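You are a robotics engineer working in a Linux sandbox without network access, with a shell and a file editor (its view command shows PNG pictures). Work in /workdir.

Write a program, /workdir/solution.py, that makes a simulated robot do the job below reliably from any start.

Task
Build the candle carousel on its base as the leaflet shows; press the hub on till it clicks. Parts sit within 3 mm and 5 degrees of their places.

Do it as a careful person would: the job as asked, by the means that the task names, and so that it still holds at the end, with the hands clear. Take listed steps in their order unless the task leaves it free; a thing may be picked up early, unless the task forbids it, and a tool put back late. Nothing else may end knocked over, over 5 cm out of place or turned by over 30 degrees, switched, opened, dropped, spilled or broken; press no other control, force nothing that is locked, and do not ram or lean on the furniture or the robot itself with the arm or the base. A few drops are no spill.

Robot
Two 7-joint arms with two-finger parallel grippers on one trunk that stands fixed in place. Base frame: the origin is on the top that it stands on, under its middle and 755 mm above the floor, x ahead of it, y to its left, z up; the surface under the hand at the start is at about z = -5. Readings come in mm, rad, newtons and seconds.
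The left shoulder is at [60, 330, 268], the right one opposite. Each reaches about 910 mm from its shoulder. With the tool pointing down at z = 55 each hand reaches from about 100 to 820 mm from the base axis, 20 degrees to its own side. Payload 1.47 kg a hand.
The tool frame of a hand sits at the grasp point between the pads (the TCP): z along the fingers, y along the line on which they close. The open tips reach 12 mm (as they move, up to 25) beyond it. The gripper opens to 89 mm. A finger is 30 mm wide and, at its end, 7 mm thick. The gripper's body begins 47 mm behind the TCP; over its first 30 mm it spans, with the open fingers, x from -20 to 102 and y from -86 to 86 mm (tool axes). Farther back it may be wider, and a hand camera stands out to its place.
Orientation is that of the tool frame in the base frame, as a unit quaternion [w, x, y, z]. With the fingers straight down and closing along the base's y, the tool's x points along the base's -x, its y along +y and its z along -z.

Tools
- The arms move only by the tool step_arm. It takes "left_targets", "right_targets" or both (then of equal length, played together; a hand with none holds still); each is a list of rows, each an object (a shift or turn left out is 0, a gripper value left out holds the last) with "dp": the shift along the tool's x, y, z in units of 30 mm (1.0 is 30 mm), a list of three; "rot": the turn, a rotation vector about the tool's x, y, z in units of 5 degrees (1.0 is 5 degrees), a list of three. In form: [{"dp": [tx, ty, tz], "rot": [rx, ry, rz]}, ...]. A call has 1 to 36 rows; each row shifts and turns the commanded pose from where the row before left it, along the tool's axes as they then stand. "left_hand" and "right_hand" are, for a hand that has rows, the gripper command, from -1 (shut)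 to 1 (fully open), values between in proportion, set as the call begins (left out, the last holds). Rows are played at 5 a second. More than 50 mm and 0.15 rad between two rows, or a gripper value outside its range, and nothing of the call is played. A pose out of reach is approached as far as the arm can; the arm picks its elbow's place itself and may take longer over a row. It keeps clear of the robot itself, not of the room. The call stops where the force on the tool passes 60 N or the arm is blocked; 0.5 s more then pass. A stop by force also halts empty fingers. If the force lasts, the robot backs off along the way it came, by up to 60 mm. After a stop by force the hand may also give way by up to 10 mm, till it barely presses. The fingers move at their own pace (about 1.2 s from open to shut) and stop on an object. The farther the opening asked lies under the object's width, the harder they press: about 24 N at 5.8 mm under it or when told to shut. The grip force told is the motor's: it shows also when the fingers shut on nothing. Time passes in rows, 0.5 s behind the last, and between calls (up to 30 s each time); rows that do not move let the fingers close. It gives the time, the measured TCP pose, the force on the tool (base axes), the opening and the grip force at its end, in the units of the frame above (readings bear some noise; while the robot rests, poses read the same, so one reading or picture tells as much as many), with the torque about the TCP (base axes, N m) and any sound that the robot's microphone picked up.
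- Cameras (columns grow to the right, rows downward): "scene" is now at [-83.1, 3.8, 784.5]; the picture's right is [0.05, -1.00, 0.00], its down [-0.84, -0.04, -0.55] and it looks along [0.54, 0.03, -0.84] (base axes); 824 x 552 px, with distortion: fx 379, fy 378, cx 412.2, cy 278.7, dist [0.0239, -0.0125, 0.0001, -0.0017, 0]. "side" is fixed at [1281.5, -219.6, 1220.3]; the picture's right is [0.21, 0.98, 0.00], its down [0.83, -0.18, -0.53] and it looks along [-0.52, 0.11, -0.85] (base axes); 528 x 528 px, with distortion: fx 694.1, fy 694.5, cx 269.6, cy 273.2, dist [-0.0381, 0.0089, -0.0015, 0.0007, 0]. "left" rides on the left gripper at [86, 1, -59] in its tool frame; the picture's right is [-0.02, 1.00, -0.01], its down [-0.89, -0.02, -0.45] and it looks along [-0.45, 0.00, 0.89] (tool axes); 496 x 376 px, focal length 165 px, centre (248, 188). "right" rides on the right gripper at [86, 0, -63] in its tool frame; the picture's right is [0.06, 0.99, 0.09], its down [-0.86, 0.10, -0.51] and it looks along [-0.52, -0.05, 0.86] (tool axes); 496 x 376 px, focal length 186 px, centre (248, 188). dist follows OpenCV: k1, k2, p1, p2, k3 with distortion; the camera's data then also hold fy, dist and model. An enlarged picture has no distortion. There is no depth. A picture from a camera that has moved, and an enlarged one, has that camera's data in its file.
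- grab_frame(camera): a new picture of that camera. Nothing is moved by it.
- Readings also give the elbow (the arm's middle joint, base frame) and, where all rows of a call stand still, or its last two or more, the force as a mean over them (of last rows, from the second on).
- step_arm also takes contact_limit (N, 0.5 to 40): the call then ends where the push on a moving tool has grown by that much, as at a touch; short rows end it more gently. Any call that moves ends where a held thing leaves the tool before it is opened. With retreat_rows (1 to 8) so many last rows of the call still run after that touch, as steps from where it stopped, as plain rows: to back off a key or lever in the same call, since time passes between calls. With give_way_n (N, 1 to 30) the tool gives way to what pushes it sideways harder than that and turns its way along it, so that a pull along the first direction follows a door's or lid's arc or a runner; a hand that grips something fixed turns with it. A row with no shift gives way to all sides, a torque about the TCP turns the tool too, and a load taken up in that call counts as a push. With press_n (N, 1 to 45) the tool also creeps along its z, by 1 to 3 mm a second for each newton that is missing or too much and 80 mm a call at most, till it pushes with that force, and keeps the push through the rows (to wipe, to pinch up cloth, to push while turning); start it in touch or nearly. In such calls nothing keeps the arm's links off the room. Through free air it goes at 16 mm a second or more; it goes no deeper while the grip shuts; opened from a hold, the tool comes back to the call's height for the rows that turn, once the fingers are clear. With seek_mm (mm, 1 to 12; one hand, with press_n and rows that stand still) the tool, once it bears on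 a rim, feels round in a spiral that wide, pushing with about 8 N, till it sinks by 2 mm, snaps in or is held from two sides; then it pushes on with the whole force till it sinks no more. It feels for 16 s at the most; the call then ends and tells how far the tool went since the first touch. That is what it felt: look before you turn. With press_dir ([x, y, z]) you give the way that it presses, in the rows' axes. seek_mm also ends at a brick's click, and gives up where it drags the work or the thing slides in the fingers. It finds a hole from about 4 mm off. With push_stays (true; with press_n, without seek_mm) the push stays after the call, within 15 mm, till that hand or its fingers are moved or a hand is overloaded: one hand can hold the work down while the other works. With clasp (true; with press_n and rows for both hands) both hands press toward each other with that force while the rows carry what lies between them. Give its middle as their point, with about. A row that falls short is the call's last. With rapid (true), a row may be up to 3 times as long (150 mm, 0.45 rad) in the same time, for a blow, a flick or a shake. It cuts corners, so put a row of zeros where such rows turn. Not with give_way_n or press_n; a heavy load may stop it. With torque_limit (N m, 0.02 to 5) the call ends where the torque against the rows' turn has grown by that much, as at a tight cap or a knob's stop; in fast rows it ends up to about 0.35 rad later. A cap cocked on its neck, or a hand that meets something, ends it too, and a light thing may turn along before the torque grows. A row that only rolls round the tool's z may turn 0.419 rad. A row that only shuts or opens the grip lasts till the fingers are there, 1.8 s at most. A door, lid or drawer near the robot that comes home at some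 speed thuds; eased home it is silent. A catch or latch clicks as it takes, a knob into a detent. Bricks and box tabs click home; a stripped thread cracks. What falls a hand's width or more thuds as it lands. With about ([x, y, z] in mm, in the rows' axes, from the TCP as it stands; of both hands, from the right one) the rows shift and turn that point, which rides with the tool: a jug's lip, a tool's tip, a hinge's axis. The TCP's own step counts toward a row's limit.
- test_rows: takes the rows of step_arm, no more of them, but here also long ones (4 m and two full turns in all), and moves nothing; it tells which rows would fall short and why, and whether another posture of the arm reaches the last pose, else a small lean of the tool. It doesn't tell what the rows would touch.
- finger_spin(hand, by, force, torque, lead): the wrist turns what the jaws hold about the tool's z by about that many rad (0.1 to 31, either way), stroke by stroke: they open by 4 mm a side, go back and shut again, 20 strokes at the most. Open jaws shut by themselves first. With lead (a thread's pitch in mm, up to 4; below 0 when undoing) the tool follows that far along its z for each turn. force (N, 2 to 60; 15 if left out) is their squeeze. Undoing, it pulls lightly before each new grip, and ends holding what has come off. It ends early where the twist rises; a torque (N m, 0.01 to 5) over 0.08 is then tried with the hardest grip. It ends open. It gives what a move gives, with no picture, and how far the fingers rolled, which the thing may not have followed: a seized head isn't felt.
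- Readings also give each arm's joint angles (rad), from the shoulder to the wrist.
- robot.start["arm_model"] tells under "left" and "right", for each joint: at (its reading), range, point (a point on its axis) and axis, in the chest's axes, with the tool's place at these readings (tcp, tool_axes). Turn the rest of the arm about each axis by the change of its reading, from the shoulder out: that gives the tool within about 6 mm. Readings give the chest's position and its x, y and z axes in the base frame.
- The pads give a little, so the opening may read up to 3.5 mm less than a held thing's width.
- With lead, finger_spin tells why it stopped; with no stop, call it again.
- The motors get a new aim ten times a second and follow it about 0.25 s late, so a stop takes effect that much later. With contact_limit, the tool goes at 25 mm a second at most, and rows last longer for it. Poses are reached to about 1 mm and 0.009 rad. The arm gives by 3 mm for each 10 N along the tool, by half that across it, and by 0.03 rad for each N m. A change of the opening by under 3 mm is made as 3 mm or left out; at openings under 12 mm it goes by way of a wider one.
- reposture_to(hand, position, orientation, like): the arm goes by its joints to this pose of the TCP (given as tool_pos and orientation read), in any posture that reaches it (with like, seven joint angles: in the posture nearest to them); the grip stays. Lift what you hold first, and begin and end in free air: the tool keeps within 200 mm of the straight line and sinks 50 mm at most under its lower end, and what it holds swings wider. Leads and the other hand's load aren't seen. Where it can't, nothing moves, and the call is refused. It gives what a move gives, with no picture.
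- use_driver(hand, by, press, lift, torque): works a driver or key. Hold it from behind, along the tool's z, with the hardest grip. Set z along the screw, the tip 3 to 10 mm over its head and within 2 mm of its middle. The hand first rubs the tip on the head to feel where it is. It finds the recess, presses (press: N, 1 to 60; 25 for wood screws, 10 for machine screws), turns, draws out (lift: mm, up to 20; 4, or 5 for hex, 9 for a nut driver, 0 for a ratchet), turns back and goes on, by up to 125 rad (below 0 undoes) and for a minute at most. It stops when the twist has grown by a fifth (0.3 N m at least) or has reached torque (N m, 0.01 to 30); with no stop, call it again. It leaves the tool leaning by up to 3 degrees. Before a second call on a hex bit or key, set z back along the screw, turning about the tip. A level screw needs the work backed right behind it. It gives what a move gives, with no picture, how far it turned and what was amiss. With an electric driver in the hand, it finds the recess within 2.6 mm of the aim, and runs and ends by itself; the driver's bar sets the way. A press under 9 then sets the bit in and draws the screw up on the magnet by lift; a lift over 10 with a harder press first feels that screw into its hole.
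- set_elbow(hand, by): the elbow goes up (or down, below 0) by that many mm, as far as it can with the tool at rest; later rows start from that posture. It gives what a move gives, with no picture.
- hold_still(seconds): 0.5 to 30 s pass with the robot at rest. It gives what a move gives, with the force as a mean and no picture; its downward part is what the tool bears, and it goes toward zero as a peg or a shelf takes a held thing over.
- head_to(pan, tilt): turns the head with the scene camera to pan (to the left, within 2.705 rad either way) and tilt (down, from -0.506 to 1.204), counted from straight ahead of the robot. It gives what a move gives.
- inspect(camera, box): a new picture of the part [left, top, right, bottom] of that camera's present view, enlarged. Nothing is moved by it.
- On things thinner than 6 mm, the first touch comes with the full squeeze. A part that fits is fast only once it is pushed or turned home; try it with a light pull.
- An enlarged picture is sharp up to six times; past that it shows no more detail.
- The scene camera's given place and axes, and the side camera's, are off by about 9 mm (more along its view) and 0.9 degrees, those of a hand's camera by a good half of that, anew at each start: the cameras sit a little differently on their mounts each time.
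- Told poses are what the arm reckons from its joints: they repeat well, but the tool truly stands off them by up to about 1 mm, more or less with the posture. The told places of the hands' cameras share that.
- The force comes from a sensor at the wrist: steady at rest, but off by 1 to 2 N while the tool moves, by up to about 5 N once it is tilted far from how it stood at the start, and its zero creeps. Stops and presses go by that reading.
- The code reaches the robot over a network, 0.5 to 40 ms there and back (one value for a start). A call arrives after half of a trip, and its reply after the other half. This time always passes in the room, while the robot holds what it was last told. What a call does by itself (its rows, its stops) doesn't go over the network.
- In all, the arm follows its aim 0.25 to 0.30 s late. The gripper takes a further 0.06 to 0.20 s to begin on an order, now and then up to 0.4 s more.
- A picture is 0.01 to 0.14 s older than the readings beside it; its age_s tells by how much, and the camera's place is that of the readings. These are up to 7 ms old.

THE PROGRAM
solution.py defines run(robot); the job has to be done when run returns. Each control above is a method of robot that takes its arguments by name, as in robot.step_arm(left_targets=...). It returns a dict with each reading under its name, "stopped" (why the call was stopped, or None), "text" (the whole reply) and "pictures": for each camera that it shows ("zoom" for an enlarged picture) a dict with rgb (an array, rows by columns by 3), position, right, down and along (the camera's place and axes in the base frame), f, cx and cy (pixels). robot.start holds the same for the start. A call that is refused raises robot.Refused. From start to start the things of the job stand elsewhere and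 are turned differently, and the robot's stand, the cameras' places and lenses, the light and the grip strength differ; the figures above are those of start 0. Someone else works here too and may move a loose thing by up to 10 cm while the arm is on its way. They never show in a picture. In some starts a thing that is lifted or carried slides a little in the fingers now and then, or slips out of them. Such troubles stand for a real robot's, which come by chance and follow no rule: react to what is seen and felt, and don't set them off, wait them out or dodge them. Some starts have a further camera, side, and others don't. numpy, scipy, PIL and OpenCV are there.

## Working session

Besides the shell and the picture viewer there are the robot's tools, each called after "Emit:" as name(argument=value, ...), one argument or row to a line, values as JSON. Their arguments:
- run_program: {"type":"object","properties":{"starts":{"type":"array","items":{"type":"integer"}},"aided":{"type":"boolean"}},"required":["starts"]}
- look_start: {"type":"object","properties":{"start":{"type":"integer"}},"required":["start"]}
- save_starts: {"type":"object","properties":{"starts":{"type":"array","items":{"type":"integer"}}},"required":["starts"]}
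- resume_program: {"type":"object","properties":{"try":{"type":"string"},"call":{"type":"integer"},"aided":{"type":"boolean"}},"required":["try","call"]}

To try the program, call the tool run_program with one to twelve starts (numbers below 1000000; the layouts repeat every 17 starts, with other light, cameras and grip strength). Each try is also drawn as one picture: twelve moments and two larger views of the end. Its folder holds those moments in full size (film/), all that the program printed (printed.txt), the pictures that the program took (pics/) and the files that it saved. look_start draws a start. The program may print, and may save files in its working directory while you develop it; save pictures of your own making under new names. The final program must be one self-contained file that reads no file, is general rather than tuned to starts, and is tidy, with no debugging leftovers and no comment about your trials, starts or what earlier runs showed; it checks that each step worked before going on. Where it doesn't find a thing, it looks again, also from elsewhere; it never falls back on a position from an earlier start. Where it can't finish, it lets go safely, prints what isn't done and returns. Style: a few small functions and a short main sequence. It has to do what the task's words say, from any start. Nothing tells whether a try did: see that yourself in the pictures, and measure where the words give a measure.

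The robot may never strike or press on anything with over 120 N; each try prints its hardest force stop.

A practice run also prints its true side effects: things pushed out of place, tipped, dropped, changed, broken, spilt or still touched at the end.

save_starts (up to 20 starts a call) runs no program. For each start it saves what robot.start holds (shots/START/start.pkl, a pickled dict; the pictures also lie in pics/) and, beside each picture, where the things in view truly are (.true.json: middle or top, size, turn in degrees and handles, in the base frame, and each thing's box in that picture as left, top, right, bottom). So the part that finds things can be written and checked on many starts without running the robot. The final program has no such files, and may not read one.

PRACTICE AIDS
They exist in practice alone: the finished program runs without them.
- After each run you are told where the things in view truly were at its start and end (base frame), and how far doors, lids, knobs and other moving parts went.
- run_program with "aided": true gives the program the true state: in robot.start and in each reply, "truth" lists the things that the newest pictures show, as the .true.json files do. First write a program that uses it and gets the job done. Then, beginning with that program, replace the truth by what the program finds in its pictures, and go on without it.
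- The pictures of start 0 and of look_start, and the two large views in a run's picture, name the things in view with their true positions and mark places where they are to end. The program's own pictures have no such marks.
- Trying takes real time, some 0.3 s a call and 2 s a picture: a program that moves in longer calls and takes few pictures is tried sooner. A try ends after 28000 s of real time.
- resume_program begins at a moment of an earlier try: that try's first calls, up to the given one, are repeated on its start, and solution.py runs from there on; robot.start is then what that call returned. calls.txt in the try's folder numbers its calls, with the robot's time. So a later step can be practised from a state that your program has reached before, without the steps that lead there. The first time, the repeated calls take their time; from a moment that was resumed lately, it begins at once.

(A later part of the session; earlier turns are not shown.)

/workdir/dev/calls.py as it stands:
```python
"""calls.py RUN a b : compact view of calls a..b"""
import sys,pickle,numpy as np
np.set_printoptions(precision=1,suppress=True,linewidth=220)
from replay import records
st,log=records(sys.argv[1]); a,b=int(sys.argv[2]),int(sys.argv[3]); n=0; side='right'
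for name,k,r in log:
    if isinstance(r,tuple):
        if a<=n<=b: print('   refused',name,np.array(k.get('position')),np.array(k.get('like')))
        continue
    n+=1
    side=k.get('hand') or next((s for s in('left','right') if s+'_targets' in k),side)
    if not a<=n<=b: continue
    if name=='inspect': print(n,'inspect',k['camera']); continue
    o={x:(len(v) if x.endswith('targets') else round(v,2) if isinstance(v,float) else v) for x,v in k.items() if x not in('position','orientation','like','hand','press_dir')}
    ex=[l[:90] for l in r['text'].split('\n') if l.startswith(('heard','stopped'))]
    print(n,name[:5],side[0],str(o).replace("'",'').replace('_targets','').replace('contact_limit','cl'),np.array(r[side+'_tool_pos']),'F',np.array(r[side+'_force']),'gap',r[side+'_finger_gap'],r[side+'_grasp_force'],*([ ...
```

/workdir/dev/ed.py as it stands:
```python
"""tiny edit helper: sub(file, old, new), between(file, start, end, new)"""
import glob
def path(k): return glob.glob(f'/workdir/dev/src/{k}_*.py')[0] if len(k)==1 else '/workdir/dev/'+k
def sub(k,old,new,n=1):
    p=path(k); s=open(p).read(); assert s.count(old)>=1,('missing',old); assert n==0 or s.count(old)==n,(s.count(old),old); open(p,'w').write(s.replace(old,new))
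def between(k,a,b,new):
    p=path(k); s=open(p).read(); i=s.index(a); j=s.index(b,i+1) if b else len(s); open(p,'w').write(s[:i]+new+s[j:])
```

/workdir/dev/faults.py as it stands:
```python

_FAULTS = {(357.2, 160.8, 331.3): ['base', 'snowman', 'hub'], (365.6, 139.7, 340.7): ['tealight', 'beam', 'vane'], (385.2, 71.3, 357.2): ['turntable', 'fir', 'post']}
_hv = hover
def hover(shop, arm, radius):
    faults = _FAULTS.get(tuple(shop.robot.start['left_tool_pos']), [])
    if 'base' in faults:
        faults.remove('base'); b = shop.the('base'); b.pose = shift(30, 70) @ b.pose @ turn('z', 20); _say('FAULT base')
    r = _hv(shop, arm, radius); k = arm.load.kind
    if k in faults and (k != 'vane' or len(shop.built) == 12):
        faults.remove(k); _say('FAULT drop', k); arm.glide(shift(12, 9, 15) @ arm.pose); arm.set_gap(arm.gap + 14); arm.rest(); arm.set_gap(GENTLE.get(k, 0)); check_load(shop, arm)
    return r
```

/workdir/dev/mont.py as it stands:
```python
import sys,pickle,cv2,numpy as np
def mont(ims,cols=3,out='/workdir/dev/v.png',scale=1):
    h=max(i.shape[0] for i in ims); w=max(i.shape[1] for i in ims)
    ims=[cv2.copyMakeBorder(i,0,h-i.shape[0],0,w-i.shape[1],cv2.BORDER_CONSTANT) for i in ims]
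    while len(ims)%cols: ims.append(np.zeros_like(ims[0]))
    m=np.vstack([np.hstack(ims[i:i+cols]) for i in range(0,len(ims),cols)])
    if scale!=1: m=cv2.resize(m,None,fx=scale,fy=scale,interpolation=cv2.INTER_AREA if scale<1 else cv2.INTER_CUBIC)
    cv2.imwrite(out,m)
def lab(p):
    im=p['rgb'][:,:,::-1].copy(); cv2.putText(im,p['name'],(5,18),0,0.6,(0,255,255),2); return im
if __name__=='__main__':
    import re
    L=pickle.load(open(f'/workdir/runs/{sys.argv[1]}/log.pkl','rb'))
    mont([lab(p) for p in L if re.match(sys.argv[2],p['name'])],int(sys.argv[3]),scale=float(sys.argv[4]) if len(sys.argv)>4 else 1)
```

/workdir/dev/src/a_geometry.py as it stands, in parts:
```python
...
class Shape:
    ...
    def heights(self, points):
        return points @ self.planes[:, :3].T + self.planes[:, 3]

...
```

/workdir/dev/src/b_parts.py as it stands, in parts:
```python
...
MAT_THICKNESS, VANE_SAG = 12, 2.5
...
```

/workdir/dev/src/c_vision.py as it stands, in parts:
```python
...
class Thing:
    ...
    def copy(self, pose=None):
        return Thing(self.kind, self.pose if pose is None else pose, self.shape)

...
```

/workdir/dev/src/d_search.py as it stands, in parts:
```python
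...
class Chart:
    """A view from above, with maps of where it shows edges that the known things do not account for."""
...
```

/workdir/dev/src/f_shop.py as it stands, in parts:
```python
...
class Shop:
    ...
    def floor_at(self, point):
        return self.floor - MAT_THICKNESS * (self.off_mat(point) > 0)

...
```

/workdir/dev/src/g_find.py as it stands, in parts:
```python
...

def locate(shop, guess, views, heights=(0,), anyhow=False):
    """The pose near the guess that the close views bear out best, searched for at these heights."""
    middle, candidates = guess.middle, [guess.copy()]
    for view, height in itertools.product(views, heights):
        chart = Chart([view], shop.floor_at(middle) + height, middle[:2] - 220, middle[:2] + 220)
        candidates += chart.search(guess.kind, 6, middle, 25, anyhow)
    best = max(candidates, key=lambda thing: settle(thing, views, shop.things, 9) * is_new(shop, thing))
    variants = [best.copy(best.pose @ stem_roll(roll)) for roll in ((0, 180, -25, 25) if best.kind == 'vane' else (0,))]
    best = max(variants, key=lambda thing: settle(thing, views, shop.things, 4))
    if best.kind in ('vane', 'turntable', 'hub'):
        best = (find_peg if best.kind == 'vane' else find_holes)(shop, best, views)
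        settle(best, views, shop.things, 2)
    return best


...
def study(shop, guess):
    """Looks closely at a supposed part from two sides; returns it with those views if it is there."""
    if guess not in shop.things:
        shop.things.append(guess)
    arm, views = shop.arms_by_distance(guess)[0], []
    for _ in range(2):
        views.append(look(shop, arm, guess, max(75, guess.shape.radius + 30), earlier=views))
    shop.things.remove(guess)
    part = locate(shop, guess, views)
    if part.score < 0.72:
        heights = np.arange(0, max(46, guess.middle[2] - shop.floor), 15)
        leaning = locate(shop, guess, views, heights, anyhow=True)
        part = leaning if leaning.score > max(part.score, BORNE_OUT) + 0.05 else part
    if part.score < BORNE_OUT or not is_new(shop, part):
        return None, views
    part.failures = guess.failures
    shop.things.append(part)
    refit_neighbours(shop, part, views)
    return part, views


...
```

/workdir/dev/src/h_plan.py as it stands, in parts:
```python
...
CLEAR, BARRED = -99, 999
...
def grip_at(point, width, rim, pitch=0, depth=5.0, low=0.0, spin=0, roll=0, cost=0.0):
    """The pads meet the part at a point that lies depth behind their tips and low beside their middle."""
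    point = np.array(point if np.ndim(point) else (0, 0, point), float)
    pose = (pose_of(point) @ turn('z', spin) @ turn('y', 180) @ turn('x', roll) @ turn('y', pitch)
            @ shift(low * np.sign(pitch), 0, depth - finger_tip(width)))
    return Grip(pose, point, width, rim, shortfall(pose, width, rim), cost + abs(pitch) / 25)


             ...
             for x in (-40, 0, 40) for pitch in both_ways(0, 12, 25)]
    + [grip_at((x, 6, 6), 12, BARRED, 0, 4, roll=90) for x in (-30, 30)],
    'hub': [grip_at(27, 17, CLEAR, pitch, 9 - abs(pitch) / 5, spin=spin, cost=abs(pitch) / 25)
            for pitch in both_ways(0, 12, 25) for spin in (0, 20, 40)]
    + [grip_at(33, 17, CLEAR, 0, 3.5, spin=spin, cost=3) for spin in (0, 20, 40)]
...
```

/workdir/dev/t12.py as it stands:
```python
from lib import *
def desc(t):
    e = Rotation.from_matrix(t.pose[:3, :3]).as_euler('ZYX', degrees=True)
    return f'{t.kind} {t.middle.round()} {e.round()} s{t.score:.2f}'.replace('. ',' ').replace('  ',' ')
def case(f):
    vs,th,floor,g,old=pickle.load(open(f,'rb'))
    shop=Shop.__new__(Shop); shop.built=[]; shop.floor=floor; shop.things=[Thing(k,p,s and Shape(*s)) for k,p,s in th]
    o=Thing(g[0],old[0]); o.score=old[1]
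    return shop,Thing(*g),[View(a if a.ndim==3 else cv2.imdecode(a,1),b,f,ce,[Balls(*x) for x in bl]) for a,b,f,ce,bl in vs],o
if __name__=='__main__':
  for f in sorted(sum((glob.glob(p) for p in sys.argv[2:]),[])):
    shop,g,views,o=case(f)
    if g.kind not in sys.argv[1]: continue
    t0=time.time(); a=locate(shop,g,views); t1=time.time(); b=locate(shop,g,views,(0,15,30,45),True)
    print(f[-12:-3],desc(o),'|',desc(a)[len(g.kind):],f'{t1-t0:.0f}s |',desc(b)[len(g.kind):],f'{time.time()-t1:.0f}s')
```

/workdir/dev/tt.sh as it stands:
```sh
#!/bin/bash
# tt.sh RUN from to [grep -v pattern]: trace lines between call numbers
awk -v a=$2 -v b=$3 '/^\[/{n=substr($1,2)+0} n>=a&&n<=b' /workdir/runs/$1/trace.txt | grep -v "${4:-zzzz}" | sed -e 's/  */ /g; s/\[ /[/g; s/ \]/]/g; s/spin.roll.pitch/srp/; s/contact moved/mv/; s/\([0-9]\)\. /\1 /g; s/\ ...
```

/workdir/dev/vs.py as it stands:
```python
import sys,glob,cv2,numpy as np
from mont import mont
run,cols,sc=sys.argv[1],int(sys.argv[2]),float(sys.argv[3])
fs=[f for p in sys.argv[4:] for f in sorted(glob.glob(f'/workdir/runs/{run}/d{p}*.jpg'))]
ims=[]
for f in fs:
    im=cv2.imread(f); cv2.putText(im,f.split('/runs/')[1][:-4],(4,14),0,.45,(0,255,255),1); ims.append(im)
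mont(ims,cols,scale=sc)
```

```bash
cd /workdir/dev; grep -B3 -A12 "left the tool" ../runs/032_start101/trace.txt | sed -e 's/  */ /g' | grep -v down | cut -c1-160 | head -20;  python t16.py 032_start102 486; python vs.py 032_start102 1 1 0486_study; ./tt.sh 032_start111 0 130 | cut -c1-150 | head
```

```text
[148] in hand s0.41 [0.43] contact moved [-0.03 0.04 -0.66] rot [-0.1 1.2 -0.9] lean 26 q [ 0.75 0.84 0.56 1.37 -0.99 1.09 -1.4 ]
[161] in hand s0.62 [0.53, 0.72] contact moved [-0.58 0.2 0.77] rot [-0.1 0.9 -1.2] lean 69 q [ 0.03 0.56 0.06 1.93 1.35 1.23 -2.44]
[161] FAULT drop snowman
[165] ! step_arm stopped in row 1 (right hand): the held thing left the tool; the commanded pose is now the measured one
Setback: the snowman has slipped out of the fingers.
[178] carousel moved [-0.19 0.28 -0.27] 0.08 rotor 178.5->-179.9
[187] anyhow snowman [ 524.3 -177.6 39.9] ypr[ 76. 25.2 -180. ] s0.39
[187] study snowman [583.3 -56.7 83.2] ypr[92.3 -0.8 -1.4] s0.71 -> None 10.6s
[208] anyhow snowman [502.1 195. 24.3] ypr[-63.6 50.7 0. ] s0.34
[208] study snowman [426.5 186.5 20.2] ypr[ 27.8 87.3 -180. ] s0.37 -> None 7.8s
[217] anyhow snowman [720.3 65.4 21.9] ypr[ 11.3 89. 180. ] s0.40
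[217] study snowman [700.5 64.8 30.4] ypr[-164.5 63.1 -0. ] s0.59 -> None 8.1s
[275] anyhow snowman [717.6 66. 13.3] ypr[-164.1 63.3 0. ] s0.70
[275] study snowman [719.6 65.5 20.1] ypr[ 10. 82. 180.] s0.51 -> snowman [717.6 66. 13.3] ypr[-164.1 63.5 -0. ] s0.69 7.9s
[275] plan 7.4 right at[ 0. 0. 47.] spin/roll/pitch[ -0. 0. -45.] early0.0 lean18 0.4s
[286] held snowman [717.9 65.7 13. ] ypr[-163.9 63.3 0.3] s0.69 gap 20.5 off [-0.1 -0.1 0.1] q [ 0.57 1. -0.01 1.18 -0.14 0.66 0.39]
--
[581] study hub [606.9 338.8 32.9] ypr[62.7 -0.1 0.3] s0.86 -> hub [607.2 338.6 32.5] ypr[62.5 -0.1 -0. ] s0.89 3.2s
[581] plan 3.8 left at[ 0. 0. 27.] spin/roll/pitch[-40. 0. -0.] early0.0 lean0 0.1s
[590] held hub [607.3 339. 33.1] ypr[62.6 -0. -0. ] s0.89 gap 16.7 off [0.2 0.6 1.1] q [-0.01 0.49 -0.01 1.92 0.01 0.73 0.72]
beam [490 -70 57.] [-56 -0 -3.] s0.76 ['turntable', 'snowman', 'fir', 'tealight', 'tealight', 'post', 'post']
   mat [500 -63  1.] [120  0  0.] s0.00 [ -0.7  15.2 -49.7]
   base [454 -78 35.] [122  0  0.] s0.00 [-13.8 -33.2 -18.4]
   turntable [454 -78 107.] [-59 -0 -0.] s0.00 [-13.6 -37.6  53.9]
   snowman [ 471 -107  72.] [-59 -0 -0.] s0.00 [ 20.3 -37.1  18.3]
   fir [436 -49 77.] [-59 -0 -0.] s0.00 [-47.6 -34.1  23.7]
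   tealight [517 -39 36.] [122  0  0.] s0.00 [-10.7  40.7 -13.2]
   post [417 -19 87.] [122  0  0.] s0.00 [-83.6 -33.4  33.9]
   post [ 490 -138  87.] [122  0  0.] s0.00 [ 56.3 -39.3  33. ]
0.062448978424072266
[12] head [0 0 0] [0 0 0] tiles 6 stock post0.91 beam0.91 vane0.89 vane0.89 post0.88 hub0.88 turn0.87 vane0.85 vane0.85 snow0.82 fir0.81 vane0.79 vane
Setback: the right camera does not show the base where it should be.
[47] head [0 0 0] [0 0 0] tiles 6 stock post0.92 beam0.91 vane0.89 vane0.88 hub0.87 vane0.87 vane0.86 turn0.86 post0.84 fir0.82 vane0.81 vane0.77 snow
[70] calibrated right [1.78 3.06 -8.97] [0.11 -0.16 0.31] base [436.5 -61.5 35.5] ypr[47.2 0 0] s0.90
[100] calibrated left [-2.4 -3 3.95] [0.46 0.39 -0.19] base [436.8 -61.3 35.6] ypr[47.2 -0 -0] s0.90
[103] head [-0.36 10.75 -6.86] [1.16 0.22 0.21] tiles 6 stock post0.91 beam0.90 vane0.89 post0.89 vane0.88 hub0.87 vane0.87 turn0.86 vane0.85 vane0.83
[116] study turntable [84.4 132 70.8] ypr[24 -0.7 -0.3] s0.86 -> turntable [84.2 128 76] ypr[156.2 0 -0.1] s0.81 2.9s
[116] plan 5.5 right at[0 0 81] srp[-30 0 -15] early0.0 lean15 0.2s
[130] held turntable [84.4 128.1 75.9] ypr[155.6 0 -0.2] s0.81 gap 18.0 off [0.3 -0.2 -1] q [1.36 0.19 0.05 2.19 0.32 0.86 1.09]
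```

View /workdir/dev/v.png

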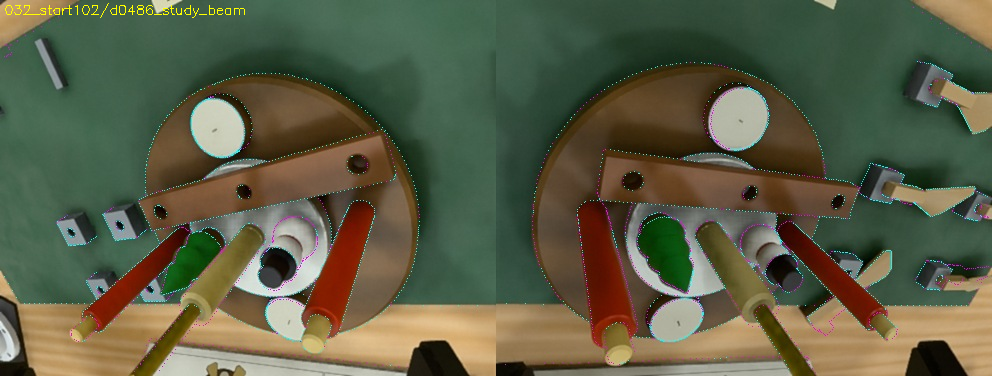

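```bash
cd /workdir/dev; ./tt.sh 032_start101 590 640 'down\|in hand' | cut -c1-150; python calls.py 032_start101 592 596 | cut -c1-130; python calls.py 032_start103 569 572 | cut -c1-130; python - <<'E'
from ed import *
sub('h','''    + [grip_at((x, 6, 6), 12, BARRED, 0, 4, roll=90) for x in (-30, 30)],''','''    + [grip_at((x, 6, 6), 12, BARRED, 0, 4, roll=90) for x in (-30, 30)]
    + [grip_at((72 * np.sign(pitch), 0, 6), width, BARRED, pitch, 3, abs(pitch) / 7, roll=roll, cost=3)
       for pitch in both_ways(25, 45, 62, 78) for width, roll in ((24, 0), (12, 90))],''')
sub('g','''def locate(shop, guess, views, heights=(0,), anyhow=False):
    """The pose near the guess that the close views bear out best, searched for at these heights."""
    middle, candidates = guess.middle, [guess.copy()]
    for view, height in itertools.product(views, heights):
        chart = Chart([view], shop.floor_at(middle) + height, middle[:2] - 220, middle[:2] + 220)
''','''def locate(shop, guess, views, anyhow=False):
    """The pose near the guess that the close views bear out best: lying as usual, or anyhow and at any height."""
    middle, candidates = guess.middle, [guess.copy()]
    levels = np.arange(shop.floor - MAT_THICKNESS, max(shop.floor + 46, middle[2]), 14)
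    for view, level in itertools.product(views, levels if anyhow else [shop.floor_at(middle)]):
        chart = Chart([view], level, middle[:2] - 220, middle[:2] + 220)
''')
sub('g','''        heights = np.arange(0, max(46, guess.middle[2] - shop.floor), 15)
        leaning = locate(shop, guess, views, heights, anyhow=True)
''','''        leaning = locate(shop, guess, views, anyhow=True)
''')
sub('g','    if part.score < 0.72:','    if part.score < 0.7:')
E
python t16.py 032_start102 486 | tail -8
```

```text
[590] held hub [607.3 339 33.1] ypr[62.6 -0 -0] s0.89 gap 16.7 off [0.2 0.6 1.1] q [-0.01 0.49 -0.01 1.92 0.01 0.73 0.72]
[593] ! step_arm stopped in row 1 (left hand): the held thing left the tool; the commanded pose is now the measured one
Setback: the hub has slipped out of the fingers.
[607] misfit fir 0.80 [-1.5 0.5 1.2] tilt 0.6
[617] study hub [607.3 339.5 32.3] ypr[62.6 -0 -0] s0.89 -> hub [606.4 339.4 32.4] ypr[55.9 -0.1 0.1] s0.90 3.4s
[617] plan 4.6 left at[0 0 27] srp[-40 0 -0] early0.0 lean0 0.2s
[625] held hub [606.1 339.8 33.1] ypr[56 -0 0] s0.90 gap 16.7 off [-0.2 0.9 0.9] q [0.01 0.49 -0.03 1.92 0.03 0.73 1.64]
[638] FAULT drop hub
592 step_ l {left: 3} [607.3 339.6 111.8] F [ 0.3  0.  -1.1] gap 16.7 0.4
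593 step_ l {left: 2, cl: 8} [607.4 338.9 115.4] F [-0.3  0.7  0.1] gap 0.0 21.9 stopped in row 1 (left hand): the held thing left
594 repos l {} [675.1 304.6 316.9] F [-0.2  0.4 -0.3] gap 0.0 21.8
595 repos l {} [661.8 272.  538.7] F [-0.5  0.4 -0.3] gap 0.0 21.9
596 repos l {} [442.1 338.  888.9] F [-0.7  0.7  0.2] gap 0.0 21.9
569 step_ l {left: 4} [667.8  45.2 108.8] F [-0.7 -0.4  0. ] gap 24.3 28.3
570 hold_ l {seconds: 0.5} [667.8  45.1 108.6] F [-0.8 -0.5  0.4] gap 24.3 27.4
571 inspect left
572 repos l {} [ 593.5 -107.8  246.3] F [-0.7 -0.4  0.8] gap 0.0 21.0 stopped (left hand): the held thing left the tool; the comma
7.5 right at[-72.   0.   6.] w24 srp[ -0.   0. -25.] off[ 3.6  0.  22.5] early1001 lean25
7.5 right at[72.  0.  6.] w24 srp[-0.  0. 25.] off[-3.6  0.  22.5] early1001 lean25
8.4 right at[-72.   0.   6.] w24 srp[ -0.   0. -45.] off[ 6.4  0.  22.5] early1002 lean45
8.4 right at[72.  0.  6.] w24 srp[-0.  0. 45.] off[-6.4  0.  22.5] early1002 lean45
9.2 right at[72.  0.  6.] w24 srp[-0.  0. 62.] off[-8.9  0.  22.5] early1001 lean62
12.0 right at[72.  0.  6.] w24 srp[-0.  0. 78.] off[-11.1   0.   22.5] early999 lean78
direct none
detour 12.8 right at[-72.   0.   6.] w24 srp[ -0.   0. -25.] off[ 3.6  0.  22.5] early1001 lean25 0.5219888687133789
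```

```bash
cd /workdir/dev && cat build.sh && wc -l src/*.py && awk 'length > 120 {print FILENAME": "FNR": "length}' src/*.py
```

```text
#!/bin/bash
# build.sh [final|faults]
cd /workdir/dev
if [ "$1" = final ]; then cat src/*.py > ../solution.py; elif [ "$1" = faults ]; then cat src/*.py debug.py faults.py > ../solution.py; else cat src/*.py debug.py > ../solution.py; fi
python -m py_compile ../solution.py && wc -l ../solution.py
  209 src/a_geometry.py
   85 src/b_parts.py
  232 src/c_vision.py
  137 src/d_search.py
  187 src/e_arm.py
  147 src/f_shop.py
  334 src/g_find.py
  216 src/h_plan.py
  455 src/i_skills.py
 2002 total
src/f_shop.py: 105: 122
src/f_shop.py: 112: 121
src/g_find.py: 139: 124
src/h_plan.py: 62: 121
src/h_plan.py: 65: 121
src/h_plan.py: 75: 121
src/h_plan.py: 176: 121
src/h_plan.py: 201: 130
src/i_skills.py: 82: 125
```

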